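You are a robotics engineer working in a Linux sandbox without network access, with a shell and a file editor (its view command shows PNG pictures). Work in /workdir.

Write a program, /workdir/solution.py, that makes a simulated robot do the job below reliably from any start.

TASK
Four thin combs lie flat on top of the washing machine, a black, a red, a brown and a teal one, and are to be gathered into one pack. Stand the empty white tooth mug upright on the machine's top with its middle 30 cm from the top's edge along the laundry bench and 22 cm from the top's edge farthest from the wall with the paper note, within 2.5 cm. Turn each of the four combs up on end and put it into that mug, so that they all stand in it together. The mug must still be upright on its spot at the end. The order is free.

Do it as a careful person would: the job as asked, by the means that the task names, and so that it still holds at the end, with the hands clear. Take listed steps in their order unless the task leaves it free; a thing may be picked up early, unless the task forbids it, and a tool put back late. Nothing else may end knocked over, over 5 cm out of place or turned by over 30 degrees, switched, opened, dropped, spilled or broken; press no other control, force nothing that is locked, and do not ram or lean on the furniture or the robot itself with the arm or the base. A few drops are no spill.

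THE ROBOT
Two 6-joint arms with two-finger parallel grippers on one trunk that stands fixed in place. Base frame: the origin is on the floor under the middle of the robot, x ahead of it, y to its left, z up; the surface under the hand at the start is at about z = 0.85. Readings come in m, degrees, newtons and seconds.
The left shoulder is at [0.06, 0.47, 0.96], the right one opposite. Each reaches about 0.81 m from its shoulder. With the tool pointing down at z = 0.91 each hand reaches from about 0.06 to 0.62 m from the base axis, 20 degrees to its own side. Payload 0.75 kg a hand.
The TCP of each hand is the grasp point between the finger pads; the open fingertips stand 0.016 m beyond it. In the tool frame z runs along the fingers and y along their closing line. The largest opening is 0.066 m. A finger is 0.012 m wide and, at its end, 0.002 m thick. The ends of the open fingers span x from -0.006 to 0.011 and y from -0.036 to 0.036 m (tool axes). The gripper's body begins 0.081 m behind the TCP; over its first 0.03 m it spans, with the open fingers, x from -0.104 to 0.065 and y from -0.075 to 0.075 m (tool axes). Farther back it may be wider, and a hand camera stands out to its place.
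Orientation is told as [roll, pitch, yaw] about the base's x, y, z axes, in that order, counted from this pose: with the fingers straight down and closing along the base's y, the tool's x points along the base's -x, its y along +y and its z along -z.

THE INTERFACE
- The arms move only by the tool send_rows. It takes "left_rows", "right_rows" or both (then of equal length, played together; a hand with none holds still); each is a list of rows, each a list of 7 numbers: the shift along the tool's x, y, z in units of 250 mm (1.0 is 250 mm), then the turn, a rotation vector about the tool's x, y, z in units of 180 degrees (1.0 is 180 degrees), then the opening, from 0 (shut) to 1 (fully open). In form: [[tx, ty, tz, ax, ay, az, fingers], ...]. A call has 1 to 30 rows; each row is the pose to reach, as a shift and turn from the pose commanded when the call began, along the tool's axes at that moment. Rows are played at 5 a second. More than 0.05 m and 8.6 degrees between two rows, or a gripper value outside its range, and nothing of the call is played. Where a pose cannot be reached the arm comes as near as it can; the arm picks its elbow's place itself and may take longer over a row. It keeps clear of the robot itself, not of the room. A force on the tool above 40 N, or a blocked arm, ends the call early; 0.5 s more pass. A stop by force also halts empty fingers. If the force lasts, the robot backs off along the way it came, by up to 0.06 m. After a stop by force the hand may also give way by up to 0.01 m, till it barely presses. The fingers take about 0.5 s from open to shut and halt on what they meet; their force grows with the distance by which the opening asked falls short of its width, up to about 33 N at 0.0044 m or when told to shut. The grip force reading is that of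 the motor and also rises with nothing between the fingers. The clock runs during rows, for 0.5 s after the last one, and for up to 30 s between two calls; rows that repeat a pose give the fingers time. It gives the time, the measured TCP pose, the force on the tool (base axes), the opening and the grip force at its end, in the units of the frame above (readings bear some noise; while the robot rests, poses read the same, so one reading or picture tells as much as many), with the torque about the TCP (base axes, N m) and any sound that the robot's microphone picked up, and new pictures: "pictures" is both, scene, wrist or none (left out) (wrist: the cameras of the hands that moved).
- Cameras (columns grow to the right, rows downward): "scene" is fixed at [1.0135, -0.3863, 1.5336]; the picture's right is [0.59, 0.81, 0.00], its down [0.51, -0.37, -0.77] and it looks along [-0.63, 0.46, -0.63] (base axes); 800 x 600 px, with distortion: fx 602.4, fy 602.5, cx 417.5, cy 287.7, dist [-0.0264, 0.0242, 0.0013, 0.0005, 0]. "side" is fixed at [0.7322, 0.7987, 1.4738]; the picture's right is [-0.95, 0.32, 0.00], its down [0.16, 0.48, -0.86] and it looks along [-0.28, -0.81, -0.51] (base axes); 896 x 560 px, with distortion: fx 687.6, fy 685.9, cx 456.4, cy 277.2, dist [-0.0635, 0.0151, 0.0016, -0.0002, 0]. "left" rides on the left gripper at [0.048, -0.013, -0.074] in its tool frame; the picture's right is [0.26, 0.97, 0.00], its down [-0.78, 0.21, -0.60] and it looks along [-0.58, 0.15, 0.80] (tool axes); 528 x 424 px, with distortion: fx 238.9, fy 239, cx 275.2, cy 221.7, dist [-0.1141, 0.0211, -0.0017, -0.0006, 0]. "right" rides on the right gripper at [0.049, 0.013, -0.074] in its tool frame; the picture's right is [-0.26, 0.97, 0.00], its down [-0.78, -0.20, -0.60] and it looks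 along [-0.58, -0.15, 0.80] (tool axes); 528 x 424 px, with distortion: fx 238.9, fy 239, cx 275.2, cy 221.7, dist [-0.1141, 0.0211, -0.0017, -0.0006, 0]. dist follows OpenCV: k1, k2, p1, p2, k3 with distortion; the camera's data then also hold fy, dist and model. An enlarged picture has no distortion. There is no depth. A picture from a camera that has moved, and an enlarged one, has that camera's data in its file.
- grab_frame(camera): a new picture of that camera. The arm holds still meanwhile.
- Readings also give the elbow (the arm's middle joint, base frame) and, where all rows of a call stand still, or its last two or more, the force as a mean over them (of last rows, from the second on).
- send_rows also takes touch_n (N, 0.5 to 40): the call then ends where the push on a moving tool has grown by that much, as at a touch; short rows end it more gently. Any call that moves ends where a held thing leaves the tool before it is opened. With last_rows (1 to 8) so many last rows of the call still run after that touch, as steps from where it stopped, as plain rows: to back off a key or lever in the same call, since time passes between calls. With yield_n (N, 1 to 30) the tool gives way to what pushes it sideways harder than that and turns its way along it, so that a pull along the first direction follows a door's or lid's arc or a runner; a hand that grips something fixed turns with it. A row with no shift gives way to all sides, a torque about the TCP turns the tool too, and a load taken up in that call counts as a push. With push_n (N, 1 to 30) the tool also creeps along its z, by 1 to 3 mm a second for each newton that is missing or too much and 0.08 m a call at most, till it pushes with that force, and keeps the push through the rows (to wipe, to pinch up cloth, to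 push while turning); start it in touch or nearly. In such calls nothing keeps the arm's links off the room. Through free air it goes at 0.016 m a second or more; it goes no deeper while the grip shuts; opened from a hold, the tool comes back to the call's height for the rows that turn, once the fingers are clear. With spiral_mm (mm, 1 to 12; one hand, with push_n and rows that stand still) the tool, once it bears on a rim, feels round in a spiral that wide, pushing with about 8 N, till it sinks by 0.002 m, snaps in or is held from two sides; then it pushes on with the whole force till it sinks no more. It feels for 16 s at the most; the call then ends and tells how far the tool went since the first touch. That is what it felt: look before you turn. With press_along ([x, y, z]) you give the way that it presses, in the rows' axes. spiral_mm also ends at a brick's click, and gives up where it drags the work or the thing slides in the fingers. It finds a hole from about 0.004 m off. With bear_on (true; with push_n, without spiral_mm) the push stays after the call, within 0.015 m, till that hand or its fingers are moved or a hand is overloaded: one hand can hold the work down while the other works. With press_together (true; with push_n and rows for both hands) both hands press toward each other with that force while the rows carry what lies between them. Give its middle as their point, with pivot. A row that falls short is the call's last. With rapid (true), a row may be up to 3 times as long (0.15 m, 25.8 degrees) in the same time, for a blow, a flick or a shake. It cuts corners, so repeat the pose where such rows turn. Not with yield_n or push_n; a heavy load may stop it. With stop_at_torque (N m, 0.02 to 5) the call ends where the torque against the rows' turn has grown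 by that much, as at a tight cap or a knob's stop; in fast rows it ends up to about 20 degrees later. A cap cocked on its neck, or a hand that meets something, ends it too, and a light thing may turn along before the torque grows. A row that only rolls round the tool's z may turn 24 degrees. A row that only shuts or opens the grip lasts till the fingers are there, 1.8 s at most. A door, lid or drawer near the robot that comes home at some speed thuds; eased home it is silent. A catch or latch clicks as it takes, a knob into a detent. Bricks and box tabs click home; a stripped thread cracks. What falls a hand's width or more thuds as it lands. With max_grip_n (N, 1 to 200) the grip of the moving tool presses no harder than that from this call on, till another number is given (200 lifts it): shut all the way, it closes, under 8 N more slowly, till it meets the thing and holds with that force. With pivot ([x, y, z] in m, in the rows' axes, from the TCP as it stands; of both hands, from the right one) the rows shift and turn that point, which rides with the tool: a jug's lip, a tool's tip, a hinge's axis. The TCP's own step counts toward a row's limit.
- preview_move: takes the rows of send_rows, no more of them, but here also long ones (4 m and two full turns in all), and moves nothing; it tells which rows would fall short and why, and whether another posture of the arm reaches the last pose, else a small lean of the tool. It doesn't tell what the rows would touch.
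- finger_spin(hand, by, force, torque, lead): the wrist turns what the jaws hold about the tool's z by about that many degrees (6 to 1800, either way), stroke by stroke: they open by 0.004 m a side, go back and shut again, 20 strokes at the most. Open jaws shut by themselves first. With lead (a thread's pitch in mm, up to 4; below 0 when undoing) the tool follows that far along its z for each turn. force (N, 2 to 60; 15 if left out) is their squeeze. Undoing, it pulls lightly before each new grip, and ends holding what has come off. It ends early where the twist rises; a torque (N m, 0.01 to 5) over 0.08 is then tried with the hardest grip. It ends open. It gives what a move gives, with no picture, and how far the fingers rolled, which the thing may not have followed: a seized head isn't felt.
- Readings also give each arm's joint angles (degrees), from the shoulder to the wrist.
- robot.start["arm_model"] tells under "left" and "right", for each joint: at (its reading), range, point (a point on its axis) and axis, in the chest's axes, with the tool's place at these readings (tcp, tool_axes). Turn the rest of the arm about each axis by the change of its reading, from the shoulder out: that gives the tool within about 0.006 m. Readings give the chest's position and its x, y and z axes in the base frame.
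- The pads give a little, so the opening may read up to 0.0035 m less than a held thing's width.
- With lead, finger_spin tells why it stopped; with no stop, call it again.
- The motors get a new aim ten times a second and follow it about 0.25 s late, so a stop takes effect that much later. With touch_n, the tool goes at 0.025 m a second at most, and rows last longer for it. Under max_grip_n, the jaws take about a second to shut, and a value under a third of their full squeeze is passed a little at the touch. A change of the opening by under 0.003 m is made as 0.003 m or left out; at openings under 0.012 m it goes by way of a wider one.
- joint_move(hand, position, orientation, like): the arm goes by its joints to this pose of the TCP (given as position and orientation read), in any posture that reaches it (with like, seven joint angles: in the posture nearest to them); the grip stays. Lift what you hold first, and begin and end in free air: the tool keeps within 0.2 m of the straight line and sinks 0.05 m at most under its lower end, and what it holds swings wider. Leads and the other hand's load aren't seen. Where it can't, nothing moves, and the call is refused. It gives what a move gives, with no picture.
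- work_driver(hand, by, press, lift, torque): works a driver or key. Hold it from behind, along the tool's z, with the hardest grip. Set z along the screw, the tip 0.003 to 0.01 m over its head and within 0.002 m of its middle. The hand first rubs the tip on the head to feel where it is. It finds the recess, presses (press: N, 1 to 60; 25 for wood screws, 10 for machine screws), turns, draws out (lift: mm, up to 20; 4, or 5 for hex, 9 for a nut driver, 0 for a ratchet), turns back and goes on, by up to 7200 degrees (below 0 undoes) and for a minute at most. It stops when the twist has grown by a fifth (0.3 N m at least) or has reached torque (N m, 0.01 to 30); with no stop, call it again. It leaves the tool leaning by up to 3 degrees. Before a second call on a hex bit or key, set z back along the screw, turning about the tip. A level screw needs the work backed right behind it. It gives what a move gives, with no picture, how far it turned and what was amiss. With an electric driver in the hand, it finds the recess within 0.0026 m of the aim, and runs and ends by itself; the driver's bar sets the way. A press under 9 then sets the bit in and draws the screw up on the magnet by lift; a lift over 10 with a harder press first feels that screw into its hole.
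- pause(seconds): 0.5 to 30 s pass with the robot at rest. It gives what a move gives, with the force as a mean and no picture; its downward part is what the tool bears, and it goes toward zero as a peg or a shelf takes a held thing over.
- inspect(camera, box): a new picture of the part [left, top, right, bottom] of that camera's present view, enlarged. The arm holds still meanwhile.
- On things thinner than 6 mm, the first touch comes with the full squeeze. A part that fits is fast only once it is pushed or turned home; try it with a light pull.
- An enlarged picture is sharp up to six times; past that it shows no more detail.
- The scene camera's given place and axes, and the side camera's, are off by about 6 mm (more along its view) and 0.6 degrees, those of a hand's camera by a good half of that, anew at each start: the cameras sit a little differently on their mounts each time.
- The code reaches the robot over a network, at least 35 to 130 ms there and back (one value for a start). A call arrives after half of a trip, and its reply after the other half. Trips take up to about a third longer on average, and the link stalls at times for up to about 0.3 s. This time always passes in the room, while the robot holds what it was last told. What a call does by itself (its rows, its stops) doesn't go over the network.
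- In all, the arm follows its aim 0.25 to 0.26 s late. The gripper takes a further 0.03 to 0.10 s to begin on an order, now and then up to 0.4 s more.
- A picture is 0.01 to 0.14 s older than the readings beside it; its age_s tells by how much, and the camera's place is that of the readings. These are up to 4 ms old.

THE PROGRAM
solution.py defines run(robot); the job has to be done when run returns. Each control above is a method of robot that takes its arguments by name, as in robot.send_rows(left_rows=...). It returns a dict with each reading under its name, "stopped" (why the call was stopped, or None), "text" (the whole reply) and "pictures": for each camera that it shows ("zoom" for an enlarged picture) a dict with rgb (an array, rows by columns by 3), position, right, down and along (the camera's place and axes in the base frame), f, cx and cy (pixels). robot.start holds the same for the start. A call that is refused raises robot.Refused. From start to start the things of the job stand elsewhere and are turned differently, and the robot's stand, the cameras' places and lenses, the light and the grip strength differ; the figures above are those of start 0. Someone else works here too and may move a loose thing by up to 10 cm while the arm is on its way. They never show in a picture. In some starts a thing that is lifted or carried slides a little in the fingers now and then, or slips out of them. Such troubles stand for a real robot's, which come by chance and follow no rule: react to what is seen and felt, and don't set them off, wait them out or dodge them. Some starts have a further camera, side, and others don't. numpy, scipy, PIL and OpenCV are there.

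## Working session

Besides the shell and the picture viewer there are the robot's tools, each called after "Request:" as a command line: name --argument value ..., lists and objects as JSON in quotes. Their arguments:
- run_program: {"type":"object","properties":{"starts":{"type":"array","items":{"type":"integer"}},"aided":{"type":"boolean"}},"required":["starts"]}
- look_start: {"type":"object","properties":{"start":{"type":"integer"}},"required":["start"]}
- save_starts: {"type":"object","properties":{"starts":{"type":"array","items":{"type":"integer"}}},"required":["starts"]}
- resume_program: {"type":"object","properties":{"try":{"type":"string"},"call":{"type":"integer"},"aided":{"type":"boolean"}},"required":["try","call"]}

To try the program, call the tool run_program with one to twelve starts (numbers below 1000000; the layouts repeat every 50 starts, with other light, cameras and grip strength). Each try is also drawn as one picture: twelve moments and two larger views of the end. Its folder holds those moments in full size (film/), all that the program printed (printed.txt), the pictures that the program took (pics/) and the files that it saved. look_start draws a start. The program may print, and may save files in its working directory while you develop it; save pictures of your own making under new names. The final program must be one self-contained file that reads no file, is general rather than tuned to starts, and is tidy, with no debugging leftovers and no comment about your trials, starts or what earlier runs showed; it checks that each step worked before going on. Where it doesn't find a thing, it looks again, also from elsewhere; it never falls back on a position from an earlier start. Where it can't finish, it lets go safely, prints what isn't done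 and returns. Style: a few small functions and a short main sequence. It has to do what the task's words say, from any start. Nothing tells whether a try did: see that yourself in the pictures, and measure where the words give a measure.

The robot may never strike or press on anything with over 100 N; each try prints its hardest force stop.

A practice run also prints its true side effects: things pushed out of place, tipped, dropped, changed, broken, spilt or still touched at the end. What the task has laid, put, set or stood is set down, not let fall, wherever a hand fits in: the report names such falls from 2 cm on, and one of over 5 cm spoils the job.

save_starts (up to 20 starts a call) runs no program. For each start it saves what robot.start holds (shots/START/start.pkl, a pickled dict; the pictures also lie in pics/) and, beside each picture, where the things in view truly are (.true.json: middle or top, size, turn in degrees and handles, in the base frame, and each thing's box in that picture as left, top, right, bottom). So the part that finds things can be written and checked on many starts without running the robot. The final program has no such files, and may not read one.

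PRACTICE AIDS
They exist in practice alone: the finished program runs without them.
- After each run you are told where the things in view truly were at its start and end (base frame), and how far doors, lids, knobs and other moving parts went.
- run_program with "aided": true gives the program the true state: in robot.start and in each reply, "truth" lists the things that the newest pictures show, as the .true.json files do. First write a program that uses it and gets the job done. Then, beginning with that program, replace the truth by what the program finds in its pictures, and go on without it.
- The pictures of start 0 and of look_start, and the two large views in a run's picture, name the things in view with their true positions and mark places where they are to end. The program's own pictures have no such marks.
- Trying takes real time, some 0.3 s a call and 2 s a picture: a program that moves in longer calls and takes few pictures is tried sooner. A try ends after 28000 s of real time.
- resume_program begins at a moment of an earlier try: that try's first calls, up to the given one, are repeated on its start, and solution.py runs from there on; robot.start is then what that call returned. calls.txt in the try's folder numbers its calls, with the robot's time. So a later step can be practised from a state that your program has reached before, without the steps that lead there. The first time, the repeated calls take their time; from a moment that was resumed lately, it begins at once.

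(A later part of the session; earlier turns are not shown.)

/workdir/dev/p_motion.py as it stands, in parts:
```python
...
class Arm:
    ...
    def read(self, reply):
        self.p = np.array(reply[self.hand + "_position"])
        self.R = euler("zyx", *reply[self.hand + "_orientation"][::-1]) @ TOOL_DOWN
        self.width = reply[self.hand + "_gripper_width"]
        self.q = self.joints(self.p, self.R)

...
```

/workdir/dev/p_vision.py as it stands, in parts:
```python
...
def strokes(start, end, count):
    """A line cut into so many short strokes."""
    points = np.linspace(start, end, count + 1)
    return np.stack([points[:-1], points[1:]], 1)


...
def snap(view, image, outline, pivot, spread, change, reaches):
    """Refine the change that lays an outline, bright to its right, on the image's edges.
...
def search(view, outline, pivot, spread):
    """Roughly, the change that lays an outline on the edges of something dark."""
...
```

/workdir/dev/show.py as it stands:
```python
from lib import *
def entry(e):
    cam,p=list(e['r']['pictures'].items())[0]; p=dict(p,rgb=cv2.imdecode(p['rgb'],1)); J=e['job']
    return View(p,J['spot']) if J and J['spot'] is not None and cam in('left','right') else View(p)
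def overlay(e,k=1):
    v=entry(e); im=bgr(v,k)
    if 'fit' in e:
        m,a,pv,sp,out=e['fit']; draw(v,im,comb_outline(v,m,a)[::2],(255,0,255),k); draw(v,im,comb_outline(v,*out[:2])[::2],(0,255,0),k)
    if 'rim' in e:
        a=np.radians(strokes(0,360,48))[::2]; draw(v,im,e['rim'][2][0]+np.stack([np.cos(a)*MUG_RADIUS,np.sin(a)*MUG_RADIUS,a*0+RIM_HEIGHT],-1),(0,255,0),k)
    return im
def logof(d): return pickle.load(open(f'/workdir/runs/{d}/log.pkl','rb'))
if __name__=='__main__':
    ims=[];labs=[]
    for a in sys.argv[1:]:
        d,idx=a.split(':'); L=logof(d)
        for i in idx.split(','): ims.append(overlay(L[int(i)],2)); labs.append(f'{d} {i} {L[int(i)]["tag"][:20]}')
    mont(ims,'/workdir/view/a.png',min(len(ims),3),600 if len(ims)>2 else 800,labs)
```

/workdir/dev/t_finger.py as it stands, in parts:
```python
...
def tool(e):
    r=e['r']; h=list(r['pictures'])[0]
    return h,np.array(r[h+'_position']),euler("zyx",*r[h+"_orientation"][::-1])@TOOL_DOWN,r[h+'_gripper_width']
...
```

```bash
cd /workdir; cat dev/p_vision.py
```

```text
# ---------------------------------------------------------------- seeing

TOP_Z, TOP_SIZE, TOP_ROUNDING = 0.85, 0.60, 0.011
MUG_HEIGHT, MUG_RADIUS, MUG_FOOT = 0.095, 0.0355, 0.029
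RIM_HEIGHT = 0.098
COMB_HALF = np.array([0.083, 0.017, 0.002])
TEETH_HALF, TEETH_INSET = 0.0013, 0.0004
COLOURS = ("black", "red", "brown", "teal")


def grid(*ranges):
    return np.stack(np.meshgrid(*ranges, indexing="ij"), -1)


COMB_BODY = grid(np.linspace(-0.075, 0.075, 16), np.linspace(-0.012, 0.012, 7), [0]).reshape(-1, 3)
Comb = namedtuple("Comb", "match colour middle heading")


def unit(vectors):
    return vectors / (np.linalg.norm(vectors, axis=-1, keepdims=True) + 1e-9)


def sample(image, pixels):
    """The image at these pixels; NaN outside it."""
    flat = np.float32(pixels).reshape(-1, 2)
    rows = np.resize(flat, (len(flat) // 1024 + 1, 1024, 2))
    values = cv2.remap(image, rows, None, cv2.INTER_LINEAR, borderValue=[np.nan] * 4)
    return values.reshape(rows.size // 2, -1)[:len(flat)].reshape(pixels.shape[:-1] + image.shape[2:])


def strokes(start, end, count):
    """A line cut into so many short strokes."""
    points = np.linspace(start, end, count + 1)
    return np.stack([points[:-1], points[1:]], 1)


class View:
    """A picture together with its camera."""

    def __init__(self, picture, around=(0.55, 0)):
        self.place = np.array(picture["position"], float)
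        self.axes = Rotation.from_matrix(np.transpose([picture[k] for k in ("right", "down", "along")])).as_matrix()
        self.focus = np.array([picture["f"], picture.get("fy", picture["f"])])
        self.centre = np.array([picture["cx"], picture["cy"]])
        self.dist = picture.get("dist", np.zeros(5))
        rgb = cv2.GaussianBlur(np.float32(picture["rgb"]), (0, 0), 0.7)
        steps = np.linspace(-0.2, 0.2, 60)
        top = sample(rgb, self.pixels(grid(around[0] + steps, around[1] + steps, [TOP_Z]).reshape(-1, 3)))
        self.rgb = rgb / np.median(top[top.min(1) >= 0.65 * np.nanpercentile(top.min(1), 95)], 0)
        self.white = self.rgb.min(2)

    def pixels(self, points):
        local = (points - self.place) @ self.axes
        x, y = np.moveaxis(np.clip(local[..., :2] / np.maximum(local[..., 2:], 1e-3), -2, 2), -1, 0)
        k1, k2, p1, p2, k3 = self.dist
        r2 = x * x + y * y
        gain = 1 + r2 * (k1 + r2 * (k2 + r2 * k3)) + 2 * (p1 * y + p2 * x)
        return np.stack([x * gain + p2 * r2, y * gain + p1 * r2], -1) * self.focus + self.centre

    def hide(self, points):
        """Leave out what lies behind the hull of these points."""
        cv2.fillConvexPoly(self.white, cv2.convexHull(np.int32(self.pixels(points))), np.nan)

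    def normals(self, outline):
        """The strokes' middles in the picture, and the way to their right."""
        ends = self.pixels(outline)
        return ends.mean(-2), unit(ends[..., 1, ::-1] - ends[..., 0, ::-1]) * [-1, 1]


def moved(points, pivot, change):
    """Points after a shift and a turn about the pivot, given as six numbers."""
    return (points - pivot) @ turned(change[3:]).T + pivot + change[:3]


def snap(view, image, outline, pivot, spread, change, reaches):
    """Refine the change that lays an outline, bright to its right, on the image's edges.

    Returns the change and the share of the strokes that found an edge."""
    for reach in reaches:
        middles, normals = view.normals(moved(outline, pivot, change))
        offsets = np.arange(-reach - 1, reach + 1.1, 0.25)
        profiles = sample(image, middles[:, None] + offsets[:, None] * normals[:, None])
        slopes = np.nan_to_num(profiles[:, 8:] - profiles[:, :-8])
        peaks = slopes.max(1, keepdims=True)
        weights = np.maximum(slopes - 0.8 * peaks, 0) + 1e-9
        edges = middles + normals * (weights @ offsets[4:-4] / weights.sum(1))[:, None]
        trust = np.clip(peaks[:, 0] / 0.1 - 0.3, 0, 1)

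        def misses(change):
            return ((view.normals(moved(outline, pivot, change))[0] - edges) * normals).sum(1)

        def residuals(change):
            miss = misses(change) / (0.25 * reach)
            return np.r_[trust * np.sign(miss) * np.sqrt(np.log1p(miss ** 2)), 0.7 * change / spread]

        change = least_squares(residuals, change, x_scale=spread, method="lm").x
    return change, np.mean(trust * (abs(misses(change)) < 1.2))


def find_corner(view):
    """Roughly, the top's corner between the bench and the edge farthest from the wall."""
    cell = 0.002
    xs, ys = np.arange(0.1, 1.15, cell), np.arange(0.55, -0.55, -cell)
    flat = np.clip(sample(view.white, view.pixels(grid(xs, ys, [TOP_Z])[:, :, 0])), 0.6, 1)
    size = round(TOP_SIZE / cell)
    sides = []
    for image in (flat, flat.T):
        step = np.nan_to_num(np.tanh((np.roll(image, -3, 0) - np.roll(image, 3, 0)) / 0.15))
        step = cv2.blur(step, (size, 7), anchor=(0, 3), borderType=cv2.BORDER_CONSTANT)
        sides.append(step[:-size] - 0.5 * step[size:])
    total = sides[0][:, :len(ys) - size] + sides[1][:, :len(xs) - size].T
    i, j = np.unravel_index(np.argmax(total), total.shape)
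    return np.array([xs[i], ys[j], TOP_Z])


def align(view, corner, start, shift=0.03, turn=0.5):
    """Correct a camera, off by about this shift and turn, so that the top's rounded edges fit the corner."""
    ends = corner + TOP_SIZE * np.array([[0, 0, 0], [1, 0, 0], [1, -1, 0], [0, -1, 0], [0, 0, 0]])
    outline = []
    for a, b in zip(ends, ends[1:]):
        inward = np.cross(unit(b - a), UP)
        elevation = np.arctan2(view.place[2] - TOP_Z, (view.place - a) @ inward)
        outline += [strokes(a, b, 40)[2:-2] + inward * TOP_ROUNDING * max(1.1 - np.tan(elevation / 2), 0.1)]
    spread = np.r_[shift, shift, 0.004, np.radians([turn] * 3)]
    change, share = snap(view, np.clip(view.white, 0.75, 1), np.vstack(outline), view.place, spread,
                         np.r_[start - corner, 0, 0, 0], (max(8, 6 * turn), 8, 5, 3, 3))
    back = turned(change[3:]).T
    view.place, view.axes = view.place - back @ change[:3], back @ view.axes
    return share


def grain(view, blur):
    """Each pixel's edge direction as a vector of twice its angle; zero on plain or mottled ground."""
    grey = np.log(view.rgb.mean(2) + 0.15)
    gx, gy = cv2.Sobel(grey, -1, 1, 0) / 8, cv2.Sobel(grey, -1, 0, 1) / 8
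    tensor = cv2.GaussianBlur(np.dstack([gx * gx - gy * gy, 2 * gx * gy, gx * gx + gy * gy]), (0, 0), blur)
    return tensor[..., :2] / (tensor[..., 2:] + 0.008 ** 2)


def mug_match(view, feet, blur):
    """How well an upright mug on each of these spots lies on the view's edges, from -1 to 1."""
    toward = unit((view.place - feet) * [1, 1, 0])[:, None, None]
    turns = np.radians(np.r_[strokes(0, 360, 24), strokes(-75, 75, 6), [[-90, -90]] * 5, [[90, 90]] * 5])[..., None]
    levels = np.r_[np.ones((24, 2)), np.zeros((6, 2)), strokes(0, 0.8, 5), strokes(0, 0.8, 5)][..., None]
    outward = np.cos(turns) * toward + np.sin(turns) * np.cross(UP, toward)
    outline = feet[:, None, None] + outward * (MUG_FOOT + levels * (MUG_RADIUS - MUG_FOOT)) + UP * levels * MUG_HEIGHT
    middles, normals = view.normals(outline)
    doubled = np.stack([normals[..., 0] ** 2 - normals[..., 1] ** 2, 2 * normals.prod(-1)], -1)
    return np.nan_to_num(sample(grain(view, blur), middles) * doubled).sum(-1).mean(-1)


def find_mug(views, middle, reach):
    """The middle of the mug's foot within reach of a spot, and how well it shows."""
    for cell, blur in ((0.004, 1.5), (0.001, 1.2)):
        steps = np.arange(-reach, reach + 1e-6, cell)
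        feet = middle + grid(steps, steps, [0]).reshape(-1, 3)
        match = np.mean([mug_match(view, feet, blur) for view in views], 0)
        middle, reach = feet[np.argmax(match)], 0.005
    return middle, match.max()


def find_rim(view, middle, reach):
    """The same for a close view from above, by the bright rim round the mug's dim inside."""
    ring = np.array([along(heading) for heading in range(0, 360, 6)])
    for cell in (0.002, 0.0005):
        steps = np.arange(-reach, reach + 1e-6, cell)
        shifts = grid(steps, steps, np.linspace(-0.012, 0.012, 7)).reshape(-1, 3)
        inner, rim, outer = (sample(view.white, view.pixels(middle + shifts[:, None] + RIM_HEIGHT * UP + radius * ring))
                             for radius in MUG_RADIUS + np.array([-0.0033, 0, 0.0033]))
        ridge = (np.tanh((rim - inner) / 0.15) + 0.5 * np.tanh((rim - outer) / 0.15)) * np.clip(5 * rim - 3, 0, 1)
        match = np.nan_to_num(ridge).mean(1) - 200 * shifts[:, 2] ** 2
        middle, reach = middle + shifts[np.argmax(match)] * [1, 1, 0], 0.003
    return middle, match.max()


def colour_at(view, points, darkness=0.3):
    """Which of the combs' colours the darker of these points have, if any."""
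    colours = np.nan_to_num(sample(view.rgb, view.pixels(points)), nan=1)
    red, green, blue = np.median(colours[colours.min(1) <= np.percentile(colours.min(1), 60)], 0)
    dark = 1 - min(red, green, blue)
    if dark < darkness:
        return None
    if red - green > min(0.28 * dark, 0.95 * green):
        return "red"
    if green - red > min(0.15 * dark, 0.8 * red):
        return "teal"
    return "brown" if red - blue > 0.06 * dark else "black"


def comb_spots(view, corner):
    """Comb-shaped dark patches on the top, the clearest first."""
    cell = 0.002
    steps = np.arange(-0.42, 0.42, cell)
    middle = corner + [TOP_SIZE / 2, -TOP_SIZE / 2, 2 * COMB_HALF[2]]
    offsets = grid(steps, steps, [0])[:, :, 0]
    flat = sample(np.minimum(view.white, 1), view.pixels(middle + offsets))
    long, wide = np.int32(COMB_HALF[:2] / cell)
    spots = []
    for heading in range(0, 180, 3):
        places = offsets @ euler("z", heading).T
        image = sample(flat, (places[..., 1::-1] - steps[0]) / cell)
        match = 0
        for axis, half, blur, weight in ((0, long, (2 * wide, 1), 0.15), (1, wide, (1, 2 * long), 0.35)):
            step = np.nan_to_num(np.tanh((np.roll(image, -2, axis) - np.roll(image, 2, axis)) / 0.25))
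            step = cv2.blur(step, blur)
            match = match + weight * (np.roll(step, -half, axis) - np.roll(step, half, axis))
        match[(abs(places).max(2) > TOP_SIZE / 2 - 0.008) | (match < cv2.dilate(match, np.ones((15, 15))))] = 0
        spots += [(match[i, j], middle + places[i, j], heading) for i, j in np.argwhere(match > 0.42)]
    kept = []
    for match, place, heading in sorted(spots, key=lambda spot: -spot[0]):
        body = place + COMB_BODY @ euler("z", heading).T
        if all(gap(body, other.middle).min() > 0.015 for other in kept):
            kept.append(Comb(match, colour_at(view, body), place, heading))
    return kept


def comb_outline(view, middle, axes, spine=0):
    """The silhouette of a comb that has its spine on the left (1) or right (-1), or on no known side."""
    ends = COMB_HALF * np.array([[-1, -1, 0], [1, -1, 0], [1, 1, 0], [-1, 1, 0], [-1, -1, 0]])
    outline = []
    for a, b, count in zip(ends, ends[1:], (20, 14, 20, 14)):
        side = strokes(a, b, count)[1:-1]
        teeth = (side[..., 1].mean(1, keepdims=True) * spine < 0.006)
        facing = ((view.place - middle) @ axes - a) @ np.cross(b - a, UP) > 0
        side[..., 2] = np.where(teeth, TEETH_HALF, COMB_HALF[2] - 0.0003) * (-1 if facing else 1)
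        side[..., 0] *= 1 - teeth * TEETH_INSET / COMB_HALF[0]
        outline.append(side)
    return middle + np.vstack(outline) @ axes.T


def search(view, outline, pivot, spread):
    """Roughly, the change that lays an outline on the edges of something dark."""
    random = np.random.default_rng(0)
    change, cover = np.zeros(6), np.diag(spread ** 2)
    for reach in (9, 8, 7, 6, 5, 4, 3, 3):
        tries = random.multivariate_normal(change, cover, 2500)
        points = np.einsum("tij,nej->tnei", Rotation.from_rotvec(tries[:, 3:]).as_matrix(), outline - pivot)
        middles, normals = view.normals(points + (pivot + tries[:, :3])[:, None, None])
        steps = sample(view.white, middles + reach * normals) - sample(view.white, middles - reach * normals)
        match = np.nan_to_num(np.tanh(steps / 0.3)).mean(1) - 0.008 * ((tries / spread) ** 2).sum(1)
        best = tries[np.argsort(-match)[:40]]
        change, cover = best.mean(0), 2 * np.cov(best.T)
    return change


def fit_comb(view, middle, axes, pivot, spread):
    """The pose of a comb that lies about there, and the share of its outline that shows.

    The spread tells how far it may be shifted and turned about the pivot. A stronger edge can be
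    mistaken for the comb's near end, so an unclear fit is tried again without that end."""
    whole, fits = comb_outline(view, middle, axes), []
    for outline, favour in ((whole[::2], 0), (whole[:-12:2], 0.03)):
        change = search(view, outline, pivot, spread)
        rough = moved(middle, pivot, change), turned(change[3:]) @ axes
        lines = rough[0] + grid(np.linspace(-0.075, 0, 90), [0.011, -0.011], [0.002])[:, :, 0] @ rough[1].T
        left, right = np.nanmean(abs(np.diff(sample(view.rgb, view.pixels(lines)), axis=0)), axis=(0, 2))
        outline = (comb_outline(view, *rough, 1 if left < right else -1) - rough[0]) @ turned(change[3:]) + middle
        change, share = snap(view, view.white, outline, pivot, spread, change, (5, 3, 2, 2))
        fits.append((share + favour, (moved(middle, pivot, change), turned(change[3:]) @ axes, share)))
        if share > 0.95:
            break
    return max(fits, key=lambda fit: fit[0])[1]


def bare_beside(view, middle, axes, at):
    """The width of bare top, up to 2 cm, to the left and to the right of a lying comb at this point of its length."""
    across = COMB_HALF[1] + np.arange(0.003, 0.0195, 0.001)
    strips = [grid(at + np.linspace(-0.01, 0.01, 11), side * across, [-COMB_HALF[2]])[:, :, 0] for side in (1, -1)]
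    bare = (sample(view.white, view.pixels(middle + strips @ axes.T)) > 0.25).all(1)
    return 0.003 + 0.001 * bare.cumprod(1).sum(1)
```

```bash
cd /workdir; cat dev/p_task.py
```

```text
# ---------------------------------------------------------------- planning

SPOT = np.array([0.22, -0.30, 0.0])
FINGERTIP = np.array([0.006, 0.0, 0.016])
PINCH_AT, PINCH_OPENING, LIFT = 0.055, 0.052, 0.035
OVER_RIM, OVER_FLOOR, LEAN = RIM_HEIGHT + 0.022, 0.013, 7
HAND = np.vstack([grid(*box).reshape(-1, 3) for box in (
    ([0], [-0.028, 0.028], [0.016]),
    ([-0.015, 0.015], [-0.05, 0.05], [-0.03]),
    ([-0.035, 0.035], [-0.075, -0.035, 0, 0.035, 0.075], [-0.07, -0.11]),
    ([-0.104, -0.07, 0.075], [-0.03, 0, 0.03], [-0.06, -0.12]),
    ([-0.035, 0.035], [-0.035, 0.035], [-0.15, -0.2]))])
PACK = grid([0], [-0.012, 0.012], [0.09, 0.165]).reshape(-1, 3) @ euler("y", 15).T
MOUTH = grid(np.linspace(-0.012, 0.024, 13), np.linspace(-0.012, 0.012, 13), [RIM_HEIGHT]).reshape(-1, 3)
Plan = namedtuple("Plan", "merit comb arm heading tilt direct")


def pinch_pose(middle, axes, tilt):
    """The pose with the fingertips down on both sides of a comb's near end."""
    R = axes @ tool_axes(0, tilt)
    return middle - axes @ [PINCH_AT, 0, COMB_HALF[2]] - R @ FINGERTIP, R


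def held_pose(tilt):
    """The middle and axes, in the tool's frame, of a comb that was pinched at this tilt."""
    p, R = pinch_pose(np.zeros(3), np.eye(3), tilt)
    return -p @ R, R.T


def loaded_hand(tilt):
    """Points on the hand and on the comb in it."""
    middle, axes = held_pose(tilt)
    return np.vstack([HAND, middle + 1.2 * COMB_BODY @ axes.T])


def upright_pose(held, tip, heading, lean):
    """The pose that has a held comb standing on this tip, its top leaning toward the heading."""
    middle, axes = held
    R = euler("zyx", heading, 90 + lean, 180) @ axes.T
    return tip - R @ (middle + axes[:, 0] * COMB_HALF[0]), R


def body(comb):
    return comb.middle + COMB_BODY @ euler("z", comb.heading).T


class Scene:
    """What is known of the things on the top, and the ways for the arms to get at them.

    One arm, the filler, stands all the combs in the mug along one heading, so that they form a pack."""

    def __init__(self, robot):
        self.robot = robot
        self.arms = [Arm(robot, "left"), Arm(robot, "right")]
        self.corner = self.spot = self.mug = self.filler = self.heading = self.bias = None
        self.combs, self.inside, self.tried = [], set(), []
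        self.filled = self.setbacks = 0

    def pack(self):
        return self.mug + PACK @ euler("z", self.heading).T

    def clearance(self, points):
        """How far each of these points stays from the mug, the combs in it and the things along the wall."""
        posts = [(self.mug, RIM_HEIGHT)] + [(self.mug + 0.03 * along(self.heading), 0.17)] * bool(self.filled)
        gaps = [np.maximum(gap(points, foot) - MUG_RADIUS, points[..., 2] - TOP_Z - height) for foot, height in posts]
        return np.min(gaps + [np.maximum(self.corner[0] + 0.38 - points[..., 0], points[..., 2] - 1.05)], 0)

    def ease(self, arm, poses, shape=HAND):
        """How easily an arm goes straight through these poses; below zero it can't, or meets something.

        A way out of a tight place is fair as long as it gets no tighter."""
        slack = min(arm.slack(*pose) for pose in poses)
        if slack < 0:
            return slack
        way = [between(a, b, t) for a, b in zip(poses, poses[1:]) for t in np.linspace(0, 1, 5)]
        rooms = self.clearance(np.array([p + shape @ R.T for p, R in way])).min(1)
        room = max(rooms.min(), 0.02 * (rooms.min() > rooms[0] - 0.002))
        return min(min(arm.slack(*pose) for pose in way), 500 * (room - 0.005), 20)

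    def pinch_ease(self, arm, middle, heading, tilt):
        p, R = pinch_pose(middle, euler("z", heading), tilt)
        hover, lifted = p - 0.09 * R[:, 2], p + LIFT * UP
        if arm.slack(p, R) < 0:
            return -1
        return self.ease(arm, [(place, R) for place in (arm.above(hover, R), hover, p, lifted, arm.above(lifted, R))])

    def filling_ease(self, middle, heading, tilt):
        """How easily the filler goes on from this pinch, up past the mug and down into it.

        A comb that is pinched at a large tilt would hide the mug's rim from the hand's camera."""
        arm = self.filler
        p, R = pinch_pose(middle + LIFT * UP, euler("z", heading), tilt)
        if tilt > 35 or self.ease(arm, [(p, R), (arm.above(p, R), R)], loaded_hand(tilt)) < 6:
            return 0
        return min(arm.slack(*upright_pose(held_pose(tilt), self.mug + height * UP, self.heading, lean)) - 4
                   for height, lean in ((OVER_RIM, 0), (OVER_FLOOR, LEAN)))

    def times_tried(self, comb, heading):
        return sum(plan.comb.colour == comb.colour and gap(plan.comb.middle, comb.middle) < 0.015
                   and along(plan.heading) @ along(heading) > 0 for plan in self.tried)

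    def plans(self, combs):
        """The ways to pick up one of these combs, the best first; direct where it can go on into the mug."""
        plans = []
        for comb, arm, turn, tilt in product(combs, self.arms, (0, 180), range(15, 56, 5)):
            heading = comb.heading + turn
            ease = self.pinch_ease(arm, comb.middle, heading, tilt)
            if ease > 0:
                filling = self.filling_ease(comb.middle, heading, tilt) if arm is self.filler else 0
                merit = ease + min(6 + 0.25 * filling, 12) * (filling > 0) - 0.3 * abs(tilt - 26)
                plans.append(Plan(merit - 10 * self.times_tried(comb, heading), comb, arm, heading, tilt, filling > 0))
        return sorted(plans, key=lambda plan: -plan.merit)

    def free_places(self, plan):
        """Places where the plan's arm can lay its comb and the filler takes it with ease, the best first."""
        others = np.vstack([body(comb) for comb in self.combs if comb is not plan.comb] + [self.spot, self.mug])
        places = []
        for x, y, heading in product(np.arange(-0.17, 0.07, 0.03), np.arange(-0.15, 0.16, 0.03), range(-120, 121, 30)):
            middle = self.spot + [x, y, COMB_HALF[2]]
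            points = middle + COMB_BODY @ euler("z", heading).T
            if (points[:, 0].min() > self.corner[0] + 0.02 and gap(points[:, None], others).min() > 0.035
                    and gap(points, self.spot).min() > 0.06 and gap(middle, plan.comb.middle) > 0.025):
                taking = max(self.pinch_ease(self.filler, middle, h, 30) for h in (heading, heading + 180))
                ease = min(taking, self.pinch_ease(plan.arm, middle, heading, plan.tilt))
                places += [(ease - 20 * abs(x + 0.12) - 20 * abs(y), middle, heading)] * int(ease > 2)
        return sorted(places, key=lambda place: -place[0])

    def relay_route(self, plan):
        """A way, low if there is one, from the pinch to just above a free place."""
        arm, shape = plan.arm, loaded_hand(plan.tilt)
        start, R = pinch_pose(plan.comb.middle + LIFT * UP, euler("z", plan.heading), plan.tilt)
        routes = []
        for _, middle, heading in self.free_places(plan)[:8]:
            end, turn = pinch_pose(middle + LIFT * UP, euler("z", heading), plan.tilt)
            for back in (0, 0.04, 0.08, 0.12):
                bend = start - back * along(plan.heading)
                routes += [[(bend, R), (end, turn)], [(bend, R), (bend, turn), (end, turn)]]
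            routes.append([(arm.above(start, R), R), (arm.above(end, turn), turn), (end, turn)])
        routes.sort(key=lambda route: route[0][0][2] > start[2] + 0.01)
        for least in (8, 3, 0):
            for route in routes:
                if self.ease(arm, [(start, R)] + route, shape) > least:
                    return route

    def rim_grip(self):
        """An arm, its axes and a side for pinching the mug's wall, clear of combs in it; varied after setbacks."""
        grips = []
        for arm, heading, tilt, side in product(self.arms, range(-90, 91, 15), (25, 35, 45, 55), (90, -90)):
            wall, R = along(heading + side), tool_axes(heading, tilt, rolled=True)
            slack = min(arm.slack(foot + MUG_RADIUS * wall + (RIM_HEIGHT + rise) * UP, R)
                        for foot in (self.mug, self.spot) for rise in (0, 0.04))
            if slack > 0 and not (self.filled and wall @ along(self.heading) > -0.4):
                merit = min(slack, 12) + 0.01 * slack - 0.6 * abs(tilt - (45 if self.filled else 33))
                grips.append((merit + np.random.uniform(0, self.setbacks), arm, R, wall))
        if not grips:
            raise Setback("the mug is out of reach")
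        return max(grips, key=lambda grip: grip[0])[1:]


# ---------------------------------------------------------------- the job

MUG_OPENING = 0.034
ROUGH = np.r_[0.012, 0.012, 0.005, np.radians([3, 3, 4])]
CLOSE = np.r_[0.005, 0.005, 0.005, np.radians([4, 4, 4])]


class Job(Scene):
    """The steps of the job. Each one ends with its hand empty, or raises a Setback."""

    def park(self):
        for arm in sorted(self.arms, key=lambda arm: arm.p[0], reverse=True):
            arm.park()

    def room_views(self):
        """The fixed cameras' views, fitted to the top's edges."""
        names = [name for name in ("scene", "side") if name in self.robot.start["pictures"]]
        views = [View(self.robot.grab_frame(camera=name)["pictures"][name]) for name in names]
        corners = [find_corner(view) for view in views]
        self.corner = np.mean(corners, 0)
        self.spot = self.corner + SPOT
        for view, corner in zip(views, corners):
            align(view, self.corner, corner)
        if self.filler is None:
            self.filler = min(self.arms, key=lambda arm: gap(arm.shoulder, self.spot))
            self.heading = bearing(self.spot - self.filler.shoulder) + 15 * self.filler.side
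        return views

    def hand_view(self, arm):
        """A view of the top from above its near edge."""
        R = tool_axes(np.random.uniform(-35, -5) * arm.side, 10)
        arm.swing(arm.above(self.spot + [-0.2, 0.16 * arm.side, 0], R, 1.14), R)
        view = arm.look(self.spot)
        align(view, self.corner, self.corner, 0.006, 2.5)
        arm.park()
        return view

    def find_things(self, groups):
        """Find the mug and the lying combs in these groups of views; whether nothing is missing."""
        foot, match = max((find_mug(views, self.spot, 0.26) for views in groups), key=lambda found: found[1])
        self.mug = foot if match > 0.58 else None
        if self.mug is None:
            return False
        spots = []
        for view in sum(groups, []):
            if self.filled:
                view.hide(self.pack())
            spots += comb_spots(view, self.corner)
        lying = {comb.colour: comb for comb in sorted(spots, key=lambda comb: comb.match)
                 if comb.colour and comb.match > (0.82 if comb.colour in self.inside else 0.66)}
        self.combs, self.inside = list(lying.values()), self.inside - set(lying)
        return len(self.combs) + len(self.inside) == len(COLOURS)

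    def survey(self):
        """Look with the fixed cameras and, where they miss something, with the hands too."""
        groups = [self.room_views()]
        if not self.find_things(groups) and not self.find_things(groups + [[self.hand_view(a)] for a in self.arms]):
            if self.mug is None:
                raise Setback("the mug is not seen standing on the top")
            if self.tried and self.mug_placed():
                self.look_into_mug()
                self.park()

    def sight_mug(self, view, foot, reach, least):
        seen, match = find_rim(view, foot, reach)
        if match < least or abs(seen - foot).max() > reach:
            self.bias = None
            raise Setback("the mug is not where it was seen")
        return seen

    def move_mug(self):
        """Carry the mug to its spot by its wall, with the pinched part of the pads abreast of its middle."""
        arm, R, wall = self.rim_grip()
        grip = 0.033 * wall + RIM_HEIGHT * UP + 0.017 * R[:, 2] * [0.4, 0.4, 1] - R @ [0.0025, 0, FINGERTIP[2]]
        arm.swing(arm.above(self.mug + grip - 0.11 * R[:, 2], R), R, MUG_OPENING)
        foot = self.sight_mug(arm.look(self.spot), self.mug, 0.044, 0.45)
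        arm.settle(foot + grip + 0.046 * UP, R)
        foot = self.sight_mug(arm.look(self.spot), foot, 0.014, 0.35)
        arm.move(foot + grip, R, 0.01)
        arm.take(0.001, 0.015)
        self.bias = None
        end = arm.p + self.spot - self.mug
        arm.move(arm.p + 0.02 * UP, R, 0.01)
        arm.move(end + 0.02 * UP, R)
        arm.touch_down(end, R, 0.005)
        arm.release(MUG_OPENING)
        arm.move(arm.p + 0.046 * UP, R)

    def look_into_mug(self):
        """See where the filler finds the mug from its place over it, and which comb stands foremost in it."""
        arm = self.filler
        p, R = upright_pose(held_pose(30), self.mug + OVER_RIM * UP, self.heading, 0)
        arm.swing(p - 0.02 * along(self.heading), R, MAX_OPENING)
        view = arm.look(self.spot)
        self.bias = self.note_foremost(view, self.mug, set(COLOURS) - {comb.colour for comb in self.combs}) - self.mug

    def note_foremost(self, view, foot, colours):
        """Count in a comb of these colours that shows within the mug's rim; returns where the mug is seen."""
        foot = self.sight_mug(view, foot, 0.044, 0.45)
        self.inside |= colours & {colour_at(view, foot + MOUTH @ euler("z", self.heading).T, 0.81)}
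        self.filled = max(self.filled, len(self.inside))
        return foot

    def pinch(self, plan):
        """Take a lying comb by its long edges, and lift it a little."""
        arm, middle, axes = plan.arm, plan.comb.middle, euler("z", plan.heading)
        first_time = not self.times_tried(plan.comb, plan.heading)
        self.tried.append(plan)
        p, R = pinch_pose(middle, axes, plan.tilt)
        arm.swing(arm.above(p - 0.09 * R[:, 2], R), R, PINCH_OPENING)
        for back, spread in ((0.09, ROUGH), (0.04, CLOSE)):
            arm.move(p - back * R[:, 2], R)
            view, expected = arm.look(self.spot), middle
            middle, axes, share = fit_comb(view, middle, axes, arm.p, spread)
            if share < (0.8 if first_time else 0.7) or gap(middle, expected) > 4 * spread[0] or axes[2, 2] < 0.98:
                raise Setback(f"the {plan.comb.colour} comb is not where it was seen")
            bare = bare_beside(view, middle, axes, -PINCH_AT)
            p, R = pinch_pose(middle, axes, plan.tilt)
            level = turned(np.cross(axes[:, 2], UP))
            middle, p = (arm.p + level @ (place - arm.p) for place in (middle, p))
        if bare.min() < 0.007 and first_time:
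            raise Setback(f"there is no room for a finger beside the {plan.comb.colour} comb")
        left, right = np.maximum(bare / 2 - 0.001, 0.003)
        p = p + axes[:, 1] * (left - right) / 2
        arm.move(p + 0.022 * UP, R, opening=2 * COMB_HALF[1] + left + right)
        arm.touch_down(p, R)
        arm.take(0.028, 0.037)
        arm.move(arm.p + LIFT * UP, R)

    def relay(self, plan, route):
        """Lay a comb down where the filler gets it."""
        self.pinch(plan)
        arm = plan.arm
        planned, pinched = pinch_pose(plan.comb.middle, euler("z", plan.heading), plan.tilt), arm.trail[0]
        rise, skew = (pinched[0] - planned[0]) * UP, planned[1].T @ pinched[1]
        for p, R in route:
            arm.move(p + rise, R @ skew, 0.025)
        arm.touch_down(p + rise - LIFT * UP, R @ skew)
        arm.release(PINCH_OPENING)

    def turn_up(self, arm, held):
        """Turn the held comb up on end short of the mug, and see how it sits in the fingers."""
        places = [self.mug + euler("z", self.heading) @ [-back, aside, OVER_RIM]
                  for back, aside in ((0.11, 0), (0.11, -0.1), (0.11, 0.1), (0.17, 0))]
        p, R = upright_pose(held, places[0], self.heading, 0)
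        arm.move(arm.above(arm.p, arm.R), arm.R, 0.03)
        arm.swing(p, R @ euler("z", 180))
        for tip in places:
            arm.swing(*upright_pose(held, tip, self.heading, 0))
            middle, axes, share = fit_comb(arm.look(self.spot), arm.p + arm.R @ held[0], arm.R @ held[1],
                                           arm.p + arm.R @ FINGERTIP, CLOSE)
            if share > 0.75:
                return (middle - arm.p) @ arm.R, arm.R.T @ axes
        raise Setback("the comb is not seen clearly in the fingers")

    def stand_comb(self, plan):
        """Pick up a comb and stand it in the mug, leaning away from the hand on those before it."""
        self.pinch(plan)
        arm, ahead = plan.arm, along(self.heading)
        held = self.turn_up(arm, held_pose(plan.tilt))
        foot, aim = self.mug + self.bias, -(0.004 + 0.003 * min(self.filled, 3)) * ahead
        arm.settle(*upright_pose(held, foot + aim + OVER_RIM * UP, self.heading, 0))
        view = arm.look(self.spot)
        view.hide(arm.p + (held[0] + COMB_BODY * [1.15, 1.6, 1] @ held[1].T) @ arm.R.T)
        foot = self.sight_mug(view, foot, 0.014, 0.28)
        self.filled += 1
        for share in (0.1, 0.55, 1):
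            height = OVER_RIM + share * (OVER_FLOOR - OVER_RIM)
            arm.move(*upright_pose(held, foot + aim + height * UP, self.heading, share * LEAN), 0.01)
        arm.release(0.046)
        arm.move(arm.p - 0.05 * ahead + 0.04 * UP, arm.R)
        self.note_foremost(arm.look(self.spot), foot, {plan.comb.colour})
        if plan.comb.colour not in self.inside:
            raise Setback(f"the {plan.comb.colour} comb is not seen in the mug")

    def mug_placed(self):
        return self.mug is not None and gap(self.mug, self.spot) < (0.018 if self.filled else 0.014)

    def undone(self):
        combs = [f"the {colour} comb is not in the mug" for colour in COLOURS if colour not in self.inside]
        return ["the mug is not on its spot"] * (not self.mug_placed()) + combs

    def step(self):
        """Do the next thing that is due: clear the spot, place the mug, or deal with one comb.

        A comb that fails twice from where it lies is laid somewhere else first."""
        placed = self.mug_placed()
        in_way = [comb for comb in self.combs if gap(body(comb), self.spot).min() < 0.042]
        if not placed and not in_way:
            return self.move_mug()
        if placed and self.bias is None:
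            self.look_into_mug()
            self.park()
        for plan in self.plans(self.combs if placed else in_way)[:12]:
            direct = plan.direct and placed
            route = (not direct or self.times_tried(plan.comb, plan.heading) > 1) and self.relay_route(plan)
            if route:
                return self.relay(plan, route)
            if direct:
                return self.stand_comb(plan)
        raise Setback("no comb is found that an arm gets at")

    def attempt(self, action):
        try:
            action()
            return True
        except (Setback, self.robot.Refused) as why:
            print(f"Looking again, as {why}.")
            self.setbacks += 1
            return False


def run(robot):
    job = Job(robot)
    for rounds_left in reversed(range(36)):
        seen = job.attempt(job.park) and job.attempt(job.survey)
        if (seen and not job.undone()) or not rounds_left or job.setbacks > 14:
            break
        if seen:
            job.attempt(job.step)
    job.attempt(job.park)
    print("Not done: " + "; ".join(job.undone()) if job.undone() else "The four combs stand in the mug on its spot.")
```

```bash
cd /workdir; cat dev/t_finger.py; echo ------; cat dev/t_finger3.py; echo -----; cat dev/dbg.py; echo ----; cat dev/lib.py; echo ---; cat dev/brief.py; ls runs | tail -40
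```

```text
from show import *
import glob
cv2.setNumThreads(1)
def tool(e):
    r=e['r']; h=list(r['pictures'])[0]
    return h,np.array(r[h+'_position']),euler("zyx",*r[h+"_orientation"][::-1])@TOOL_DOWN,r[h+'_gripper_width']
def tview(e):
    v=entry(e); h,p,R,w=tool(e); v.place,v.axes=(v.place-p)@R,R.T@v.axes; return v,w
def model(m): return np.array([[m[0],m[1],-0.012],[m[2],m[3],m[6]],[m[4],m[7],m[6]],[m[5],m[8],-0.012]])
def outline(F,w):
    one=np.vstack([strokes(a,b,n) for a,b,n in zip(F,F[1:],(10,4,10))])+[0,w/2,0]
    return np.vstack([one,one[:,::-1]*[1,-1,1]])
def edges(v,o,reach=4):
    mid,n=v.normals(o); off=np.arange(-reach-1,reach+1.1,0.25); pr=sample(v.white,mid[:,None]+off[:,None]*n[:,None])
    sl=np.nan_to_num(pr[:,8:]-pr[:,:-8]); pk=sl.max(1,keepdims=True); wt=np.maximum(sl-0.8*pk,0)+1e-9
    return mid+n*(wt@off[4:-4]/wt.sum(1))[:,None],n,np.clip(pk[:,0]/0.1-0.3,0,1)
SP=np.r_[0.004,0.004,0.004,[1e-4]*3]
if __name__=='__main__':
    v,w=tview(logof('021_start210')[16])
    L=np.array([[125,256],[205,201],[213.5,217.5],[200.7,300]])-0.4; Rr=np.array([[425,199],[320.5,172.5],[321,191],[361,300]])-0.4
    def res(x):
        F=model(x[:9]); out=[]
        for s,P in((-1,L),(1,Rr)):
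            u=v.pixels((F+[0,w/2,0])*[1,s,1]+x[9:]); out+=[*(u[1]-P[1]),*(u[2]-P[2])*(0.3 if s>0 else 1)]
            for a,b in((0,1),(3,2)): d=unit(P[a]-P[b]); out+=[(u[a]-P[b])@[d[1],-d[0]]]
        return np.r_[out,(x[6]-0.016)*3000,x[7]*3000,x[8]*3000,(x[2]+x[4])*3000,x[9:]*20,(x[0]+x[5])*1000]
    x=least_squares(res,np.r_[0.008,0.012,0.004,0.001,-0.004,-0.008,0.016,0,0,0,0,0],x_scale=0.001).x; m=x[:9]; print('first',1000*x)
    o=outline(model(m),w)+x[9:]; mid,n=v.normals(o); print('bright to the right',np.nanmean(sample(v.white,mid+3*n)-sample(v.white,mid-3*n)))
    V=[]
    for d in sorted(glob.glob('/workdir/runs/01[3679]*')+glob.glob('/workdir/runs/021*')):
        d=d.split('/')[-1]; seen=set()
        for i,e in enumerate(logof(d)):
            if 'fit' in e and 'pinch' in e['tag'] and e['fit'][3][0]>0.01 and tool(e)[0] not in seen: seen.add(tool(e)[0]); V.append((d,i,tool(e)[0],*tview(e)))
    pickle.dump((m,V),open('/tmp/fing.pkl','wb')); print(len(V))
------
from t_finger import *
_,V=pickle.load(open('/tmp/fing.pkl','rb')); Z=np.zeros(3); m,T,S=pickle.load(open('/tmp/fing2.pkl','rb'))
full=lambda a:np.r_[a[:6],0.016,a[6],a[7]]
m=np.r_[m[:6],0,0]
for it in range(3):
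    T,S=map(np.array,zip(*[snap(v,v.white,outline(model(full(m)),w),Z,SP,t,(3,2)) for (*_,v,w),t in zip(V,T)]))
    E=[edges(v,outline(model(full(m)),w)+t[:3],3) for (*_,v,w),t in zip(V,T)]
    def res(x):
        F=model(full(x[:8])); t=x[8:].reshape(-1,3)
        out=[tr*((v.normals(outline(F,w)+ti)[0]-e)*n).sum(1) for (*_,v,w),ti,(e,n,tr) in zip(V,t,E)]
        return np.r_[np.concatenate(out),t.ravel()/0.02,np.repeat(t[:,[0,2]].mean(0)*1000,200)]
    x=least_squares(res,np.r_[m,T[:,:3].ravel()],x_scale=0.001,loss='soft_l1',f_scale=0.5,max_nfev=10).x; m=x[:8]; T[:,:3]=x[8:].reshape(-1,3)
    print(it,np.round(1000*model(full(m)),1).tolist(),'share',np.percentile(S,[0,10,50,100]).round(2),'sd',1000*T[:,:3].std(0),flush=True)
for h in ('left','right'): print(h,'mean',1000*T[[v[2]==h for v in V],:3].mean(0))
-----


# ======== development only
import pickle, sys, traceback
np.set_printoptions(precision=3, suppress=True, linewidth=200)
LOG = []; NOW = {}
def mm(v): return np.round(np.asarray(v) * 1000, 1)
def caller():
    f = sys._getframe(2); names = []
    while f and len(names) < 3:
        if not f.f_code.co_name.startswith(('_', '<', 'dbg')): names.append(f.f_code.co_name)
        f = f.f_back
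    return '<'.join(n for n in names if n not in ('step', 'run', 'attempt'))
def wrap(owner, name, after):
    old = owner[name] if isinstance(owner, dict) else getattr(owner, name)
    def dbg(*a, **k):
        out = old(*a, **k); after(out, *a, **k); return out
    owner.__setitem__(name, dbg) if isinstance(owner, dict) else setattr(owner, name, dbg)
def _moved(out, arm, p, R, *a, **k):
    r = NOW['r']; h = arm.hand
    print(f"  . {caller()} {h[0]} t{r['time_s']:.0f}", arm.p, 'e', mm(arm.p - p), np.round(np.degrees(rotvec(arm.R @ R.T)), 1), 'F', r[h + '_ft_force'], 'w', arm.width, 'sl %.0f' % arm.slack(p, R))
wrap(Arm, 'move', _moved)
MOVES = []
_play = Arm.play
def dbg_play(arm, poses, opening):
    e = dict(tag=caller(), hand=arm.hand, q0=arm.q, c0=arm.joints(*arm.command), aims=np.array([arm.joints(*p) for p in poses]), lag=arm.lag.copy(), w=arm.width); MOVES.append(e)
    try: return _play(arm, poses, opening)
    finally: e.update(q=arm.q, t=NOW['r']['time_s'], ang=NOW['r'][arm.hand + '_joint angles'], p=arm.p, F=NOW['r'][arm.hand + '_ft_force'][2])
Arm.play = dbg_play
wrap(Arm, 'take', lambda out, arm, *a: print('  take', arm.width, NOW['r'][arm.hand + '_finger_force']))
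def _td(out, arm, p, R, *a): print('  touch', caller(), 'at %+.1f' % (1000 * (arm.p[2] - p[2])), 'side', mm(arm.p - p)[:2], 'z', [float(round(1000 * (e['p'][2] - p[2]), 1)) for e in MOVES[-12:] if 'touch_down' in e['tag']], 'Fz', [e['F'] for e in MOVES[-3:]])
wrap(Arm, 'touch_down', _td)
wrap(globals(), 'bare_beside', lambda out, *a: out.min() < 0.019 and print('  bare', mm(out), 'pic', len(LOG) - 1))
def _fit(out, view, middle, axes, pivot, spread):
    print('  fit', caller(), 'share %.2f' % out[2], 'shift', mm(out[0] - middle), 'rot', np.round(np.degrees(rotvec(axes.T @ out[1])), 1), 'pic', len(LOG) - 1)
    LOG[-1]['fit'] = (middle, axes, pivot, spread, out)
wrap(globals(), 'fit_comb', _fit)
def _rim(out, view, middle, reach):
    print('  rim', caller(), 'match %.2f' % out[1], 'shift', mm(out[0] - middle), 'pic', len(LOG) - 1); LOG[-1]['rim'] = (middle, reach, out)
wrap(globals(), 'find_rim', _rim)
def _survey(out, J):
    print(f"SURVEY t{NOW['r']['time_s']:.0f} spot", J.spot[:2], 'mug', None if J.mug is None else mm((J.mug - J.spot)[:2]), [f'{c.colour} {c.match:.2f} {c.middle[0]:.3f},{c.middle[1]:.3f} {c.heading:.0f}' for c in J.combs], sorted(J.inside), 'pic', len(LOG) - 1)
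    tr = [t for e in LOG[-2:] for t in e['r'].get('truth', []) if t['name'] in ('comb', 'tooth mug')]
    if tr: print('   true', sorted({f"{t['name'][-4:]} {t['centre']} y{t['yaw']:.0f} t{t['tilt']:.0f} f{t['foot_top_z'][0]}" for t in tr}))
wrap(Job, 'survey', _survey)
_pinch = Job.pinch
def dbg_pinch(J, plan):
    print('PINCH', plan.comb.colour, plan.arm.hand, 'heading %.0f tilt %d merit %.0f' % (plan.heading, plan.tilt, plan.merit), 'direct' if plan.direct else 'relay'); return _pinch(J, plan)
Job.pinch = dbg_pinch
_release = Arm.release
def dbg_release(arm, opening):
    if sys._getframe(1).f_code.co_name == 'stand_comb':
        arm.look(NOW['J'].spot); LOG[-1]['bottom'] = {k: sys._getframe(1).f_locals[k] for k in ('foot', 'held')}
    return _release(arm, opening)
Arm.release = dbg_release
class Spy:
    def __init__(self, robot): self._r = robot; NOW['r'] = robot.start
    def __getattr__(self, name):
        a = getattr(self._r, name)
        if name not in ('send_rows', 'grab_frame', 'inspect', 'pause'): return a
        def call(**k):
            r = a(**k); NOW['r'] = {**NOW['r'], **r}
            if r.get('stopped'): print('  STOPPED', r['text'][:420].replace('\n', ' | '))
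            if 'sound' in r['text'] or 'heard' in r['text']: print('  SOUND', [l for l in r['text'].split('\n') if 'sound' in l or 'heard' in l])
            if r.get('pictures'):
                J = NOW.get('J'); pics = {c: dict(p, rgb=cv2.imencode('.jpg', p['rgb'], [1, 97])[1]) for c, p in r['pictures'].items()}
                LOG.append(dict(tag=caller(), r=dict(NOW['r'], pictures=pics), job=J and {k: getattr(J, k, None) for k in ('mug', 'spot', 'bias', 'heading')}, inside=J and set(J.inside), filled=J and J.filled))
            return r
        return call
wrap(Job, '__init__', lambda out, J, r: NOW.__setitem__('J', J))
_run = run
def run(robot):
    try: _run(Spy(robot))
    finally: pickle.dump(LOG, open('log.pkl', 'wb')); pickle.dump(MOVES, open('moves.pkl', 'wb')); print('\n' * 3 + ' ' * 2600)
----
import sys,os
sys.path.insert(0,'/workdir/dev')
from scipy.ndimage import maximum_filter1d
for f in ('p_motion','p_vision','p_task'):
    if os.path.exists(f'/workdir/dev/{f}.py'): exec(compile(open(f'/workdir/dev/{f}.py').read(),f,'exec'))
import geo,pickle,time
from mont import mont
np.set_printoptions(precision=3,suppress=True,linewidth=170)
def camoff(p,things):
    "offset (true - nominal on the plane) from the combs' boxes"
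    e=[]
    for t in things:
        if t['name']=='comb' and 'box' in t:
            uv=geo.project(p,geo.corners(t)); b=np.r_[uv.min(0),uv.max(0)]; B=np.array(t['box'],float); dd=B-b
            if abs(dd[2]-dd[0])<4 and abs(dd[3]-dd[1])<4:
                q=geo.onplane(p,[(B[:2]+B[2:])/2-0.5,(b[:2]+b[2:])/2],0.852); e.append(q[0]-q[1])
    return np.median(e,0) if e else np.full(3,np.nan)
def aligned(s):
    d,tr=geo.load(s); top,cs,m=geo.alltruth(tr); C=np.array(top['top'])+[-0.34,0.19,0]; V={}
    for cam in('scene','side'):
        v=View(d['pictures'][cam]); align(v,C,find_corner(v)); V[cam]=v
    return d,C,V,cs,m
def draw(v,im,outline,col=(0,255,0),k=1):
    for a,b in v.pixels(outline).reshape(-1,2,2): cv2.line(im,tuple(np.int32(((a+.5)*k-.5)*16)),tuple(np.int32(((b+.5)*k-.5)*16)),col,1,cv2.LINE_AA,4)
def bgr(v,k=1): return cv2.resize(np.uint8(np.clip(v.rgb[...,::-1]*200,0,255)),None,fx=k,fy=k,interpolation=cv2.INTER_CUBIC)
---
import sys,re,glob
for d in sys.argv[1:]:
    print('==',d)
    out=''
    for l in open(d+'/printed.txt'):
        l=l.rstrip()
        if not l.strip() or l.startswith(('  . ','   true')): continue
        if l.startswith('SURVEY'):
            m=re.match(r'SURVEY (t\d+) spot \[.*?\] mug (\[.*?\]|None) \[(.*?)\] ',l); cs=re.findall(r"'(\w+) ([\d.]+)",m[3]); out+=f"\n{m[1]} mug{m[2]} "+' '.join(c[:3]+v[1:] for c,v in cs)
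        elif l.startswith('PINCH'): w=l.split(); out+=f' | {w[1]} {w[2][0]} h{w[4]} t{w[6]} m{w[8]} {w[9][0]}'
        elif l.startswith('  fit'): out+=' f'+re.search(r'share ([\d.]+)',l)[1]
        elif l.startswith('  rim'): m=re.search(r'match ([-\d.]+) shift \[(.*?)\]',l); out+=f' rim{m[1]}({",".join("%.0f"%float(x) for x in m[2].split()[:2])})'
        elif l.startswith('  touch'): out+=' z'+l.split()[3]
        elif l.startswith('  bare'): out+=' '+l[2:l.index(']')+1]
        elif l.startswith('  take'): out+=' w%.1f'%(1000*float(l.split()[1]))
        else: out+='\n   !! '+l[:260]
    print(out.strip())
016_start24
016_start25
016_start27
016_start29
016_start30
016_start31
016_start32
017_start33
017_start34
017_start35
017_start36
017_start37
017_start38
017_start39
018_start35
018_start36
019_start40
019_start41
019_start42
019_start43
019_start44
019_start45
019_start46
019_start47
019_start48
019_start49
020_start104
020_start157
020_start210
020_start263
020_start316
020_start369
020_start422
020_start476
020_start51
020_start528
020_start586
020_start653
021_start210
022_start210
```

```bash
cd /workdir/dev; cp p_motion.py p_motion.v1; cp p_vision.py p_vision.v1; cp p_task.py p_task.v1
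python - <<'E'
s=open('p_vision.py').read()
s=s.replace('''COLOURS = ("black", "red", "brown", "teal")
''','''COLOURS = ("black", "red", "brown", "teal")
FINGER = np.array([[0.0136, 0.0151, -0.012], [0.009, 0, 0.016], [-0.0013, 0, 0.016], [-0.0114, 0.0026, -0.012]])
''')
s=s.replace('''def bare_beside(''','''def find_fingers(view, p, R, opening):
    """How far a hand's camera sees its empty fingers from where they are, and the share of their outline that shows."""
    finger = np.vstack([strokes(a, b, n) for a, b, n in zip(FINGER, FINGER[1:], (10, 4, 10))]) + [0, opening / 2, 0]
    outline = p + np.vstack([finger, finger[:, ::-1] * [1, -1, 1]]) @ R.T
    spread = np.r_[[0.004] * 3, [1e-4] * 3]
    change, share = snap(view, view.white, outline, p, spread, search(view, outline, p, spread), (5, 3, 2))
    return change[:3], share


def bare_beside(''')
open('p_vision.py','w').write(s)
E
cat show.py | head -30
cat > t_finger4.py <<'E'
from t_finger import *
from multiprocessing import Pool
def one(d):
    out=[]
    try: L=logof(d)
    except Exception: return d,out
    for i,e in enumerate(L):
        h=list(e['r']['pictures'])[0]
        if h not in('left','right'): continue
        if 'turn_up' in e['tag'] or 'bottom' in e: continue
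        h,p,R,w=tool(e)
        if 0.028<w<0.0325 or (w<0.037 and 'stand_comb' in e['tag']): continue
        v=entry(e); t=time.time(); s,sh=find_fingers(v,p,R,w); out.append((i,h,e['tag'].split('<')[1],w,s@R,sh,time.time()-t))
    return d,out
D=[d.split('/')[-1] for d in sorted(glob.glob('/workdir/runs/01[79]*')+glob.glob('/workdir/runs/021*'))]
with Pool(os.cpu_count()) as P: R=P.map(one,D)
pickle.dump(R,open('/tmp/fing4.pkl','wb'))
E
nproc; time python t_finger4.py
```

```text
from lib import *
def entry(e):
    cam,p=list(e['r']['pictures'].items())[0]; p=dict(p,rgb=cv2.imdecode(p['rgb'],1)); J=e['job']
    return View(p,J['spot']) if J and J['spot'] is not None and cam in('left','right') else View(p)
def overlay(e,k=1):
    v=entry(e); im=bgr(v,k)
    if 'fit' in e:
        m,a,pv,sp,out=e['fit']; draw(v,im,comb_outline(v,m,a)[::2],(255,0,255),k); draw(v,im,comb_outline(v,*out[:2])[::2],(0,255,0),k)
    if 'rim' in e:
        a=np.radians(strokes(0,360,48))[::2]; draw(v,im,e['rim'][2][0]+np.stack([np.cos(a)*MUG_RADIUS,np.sin(a)*MUG_RADIUS,a*0+RIM_HEIGHT],-1),(0,255,0),k)
    return im
def logof(d): return pickle.load(open(f'/workdir/runs/{d}/log.pkl','rb'))
if __name__=='__main__':
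    ims=[];labs=[]
    for a in sys.argv[1:]:
        d,idx=a.split(':'); L=logof(d)
        for i in idx.split(','): ims.append(overlay(L[int(i)],2)); labs.append(f'{d} {i} {L[int(i)]["tag"][:20]}')
    mont(ims,'/workdir/view/a.png',min(len(ims),3),600 if len(ims)>2 else 800,labs)
2
real	1m14.740s
user	1m56.067s
sys	0m13.329s
```

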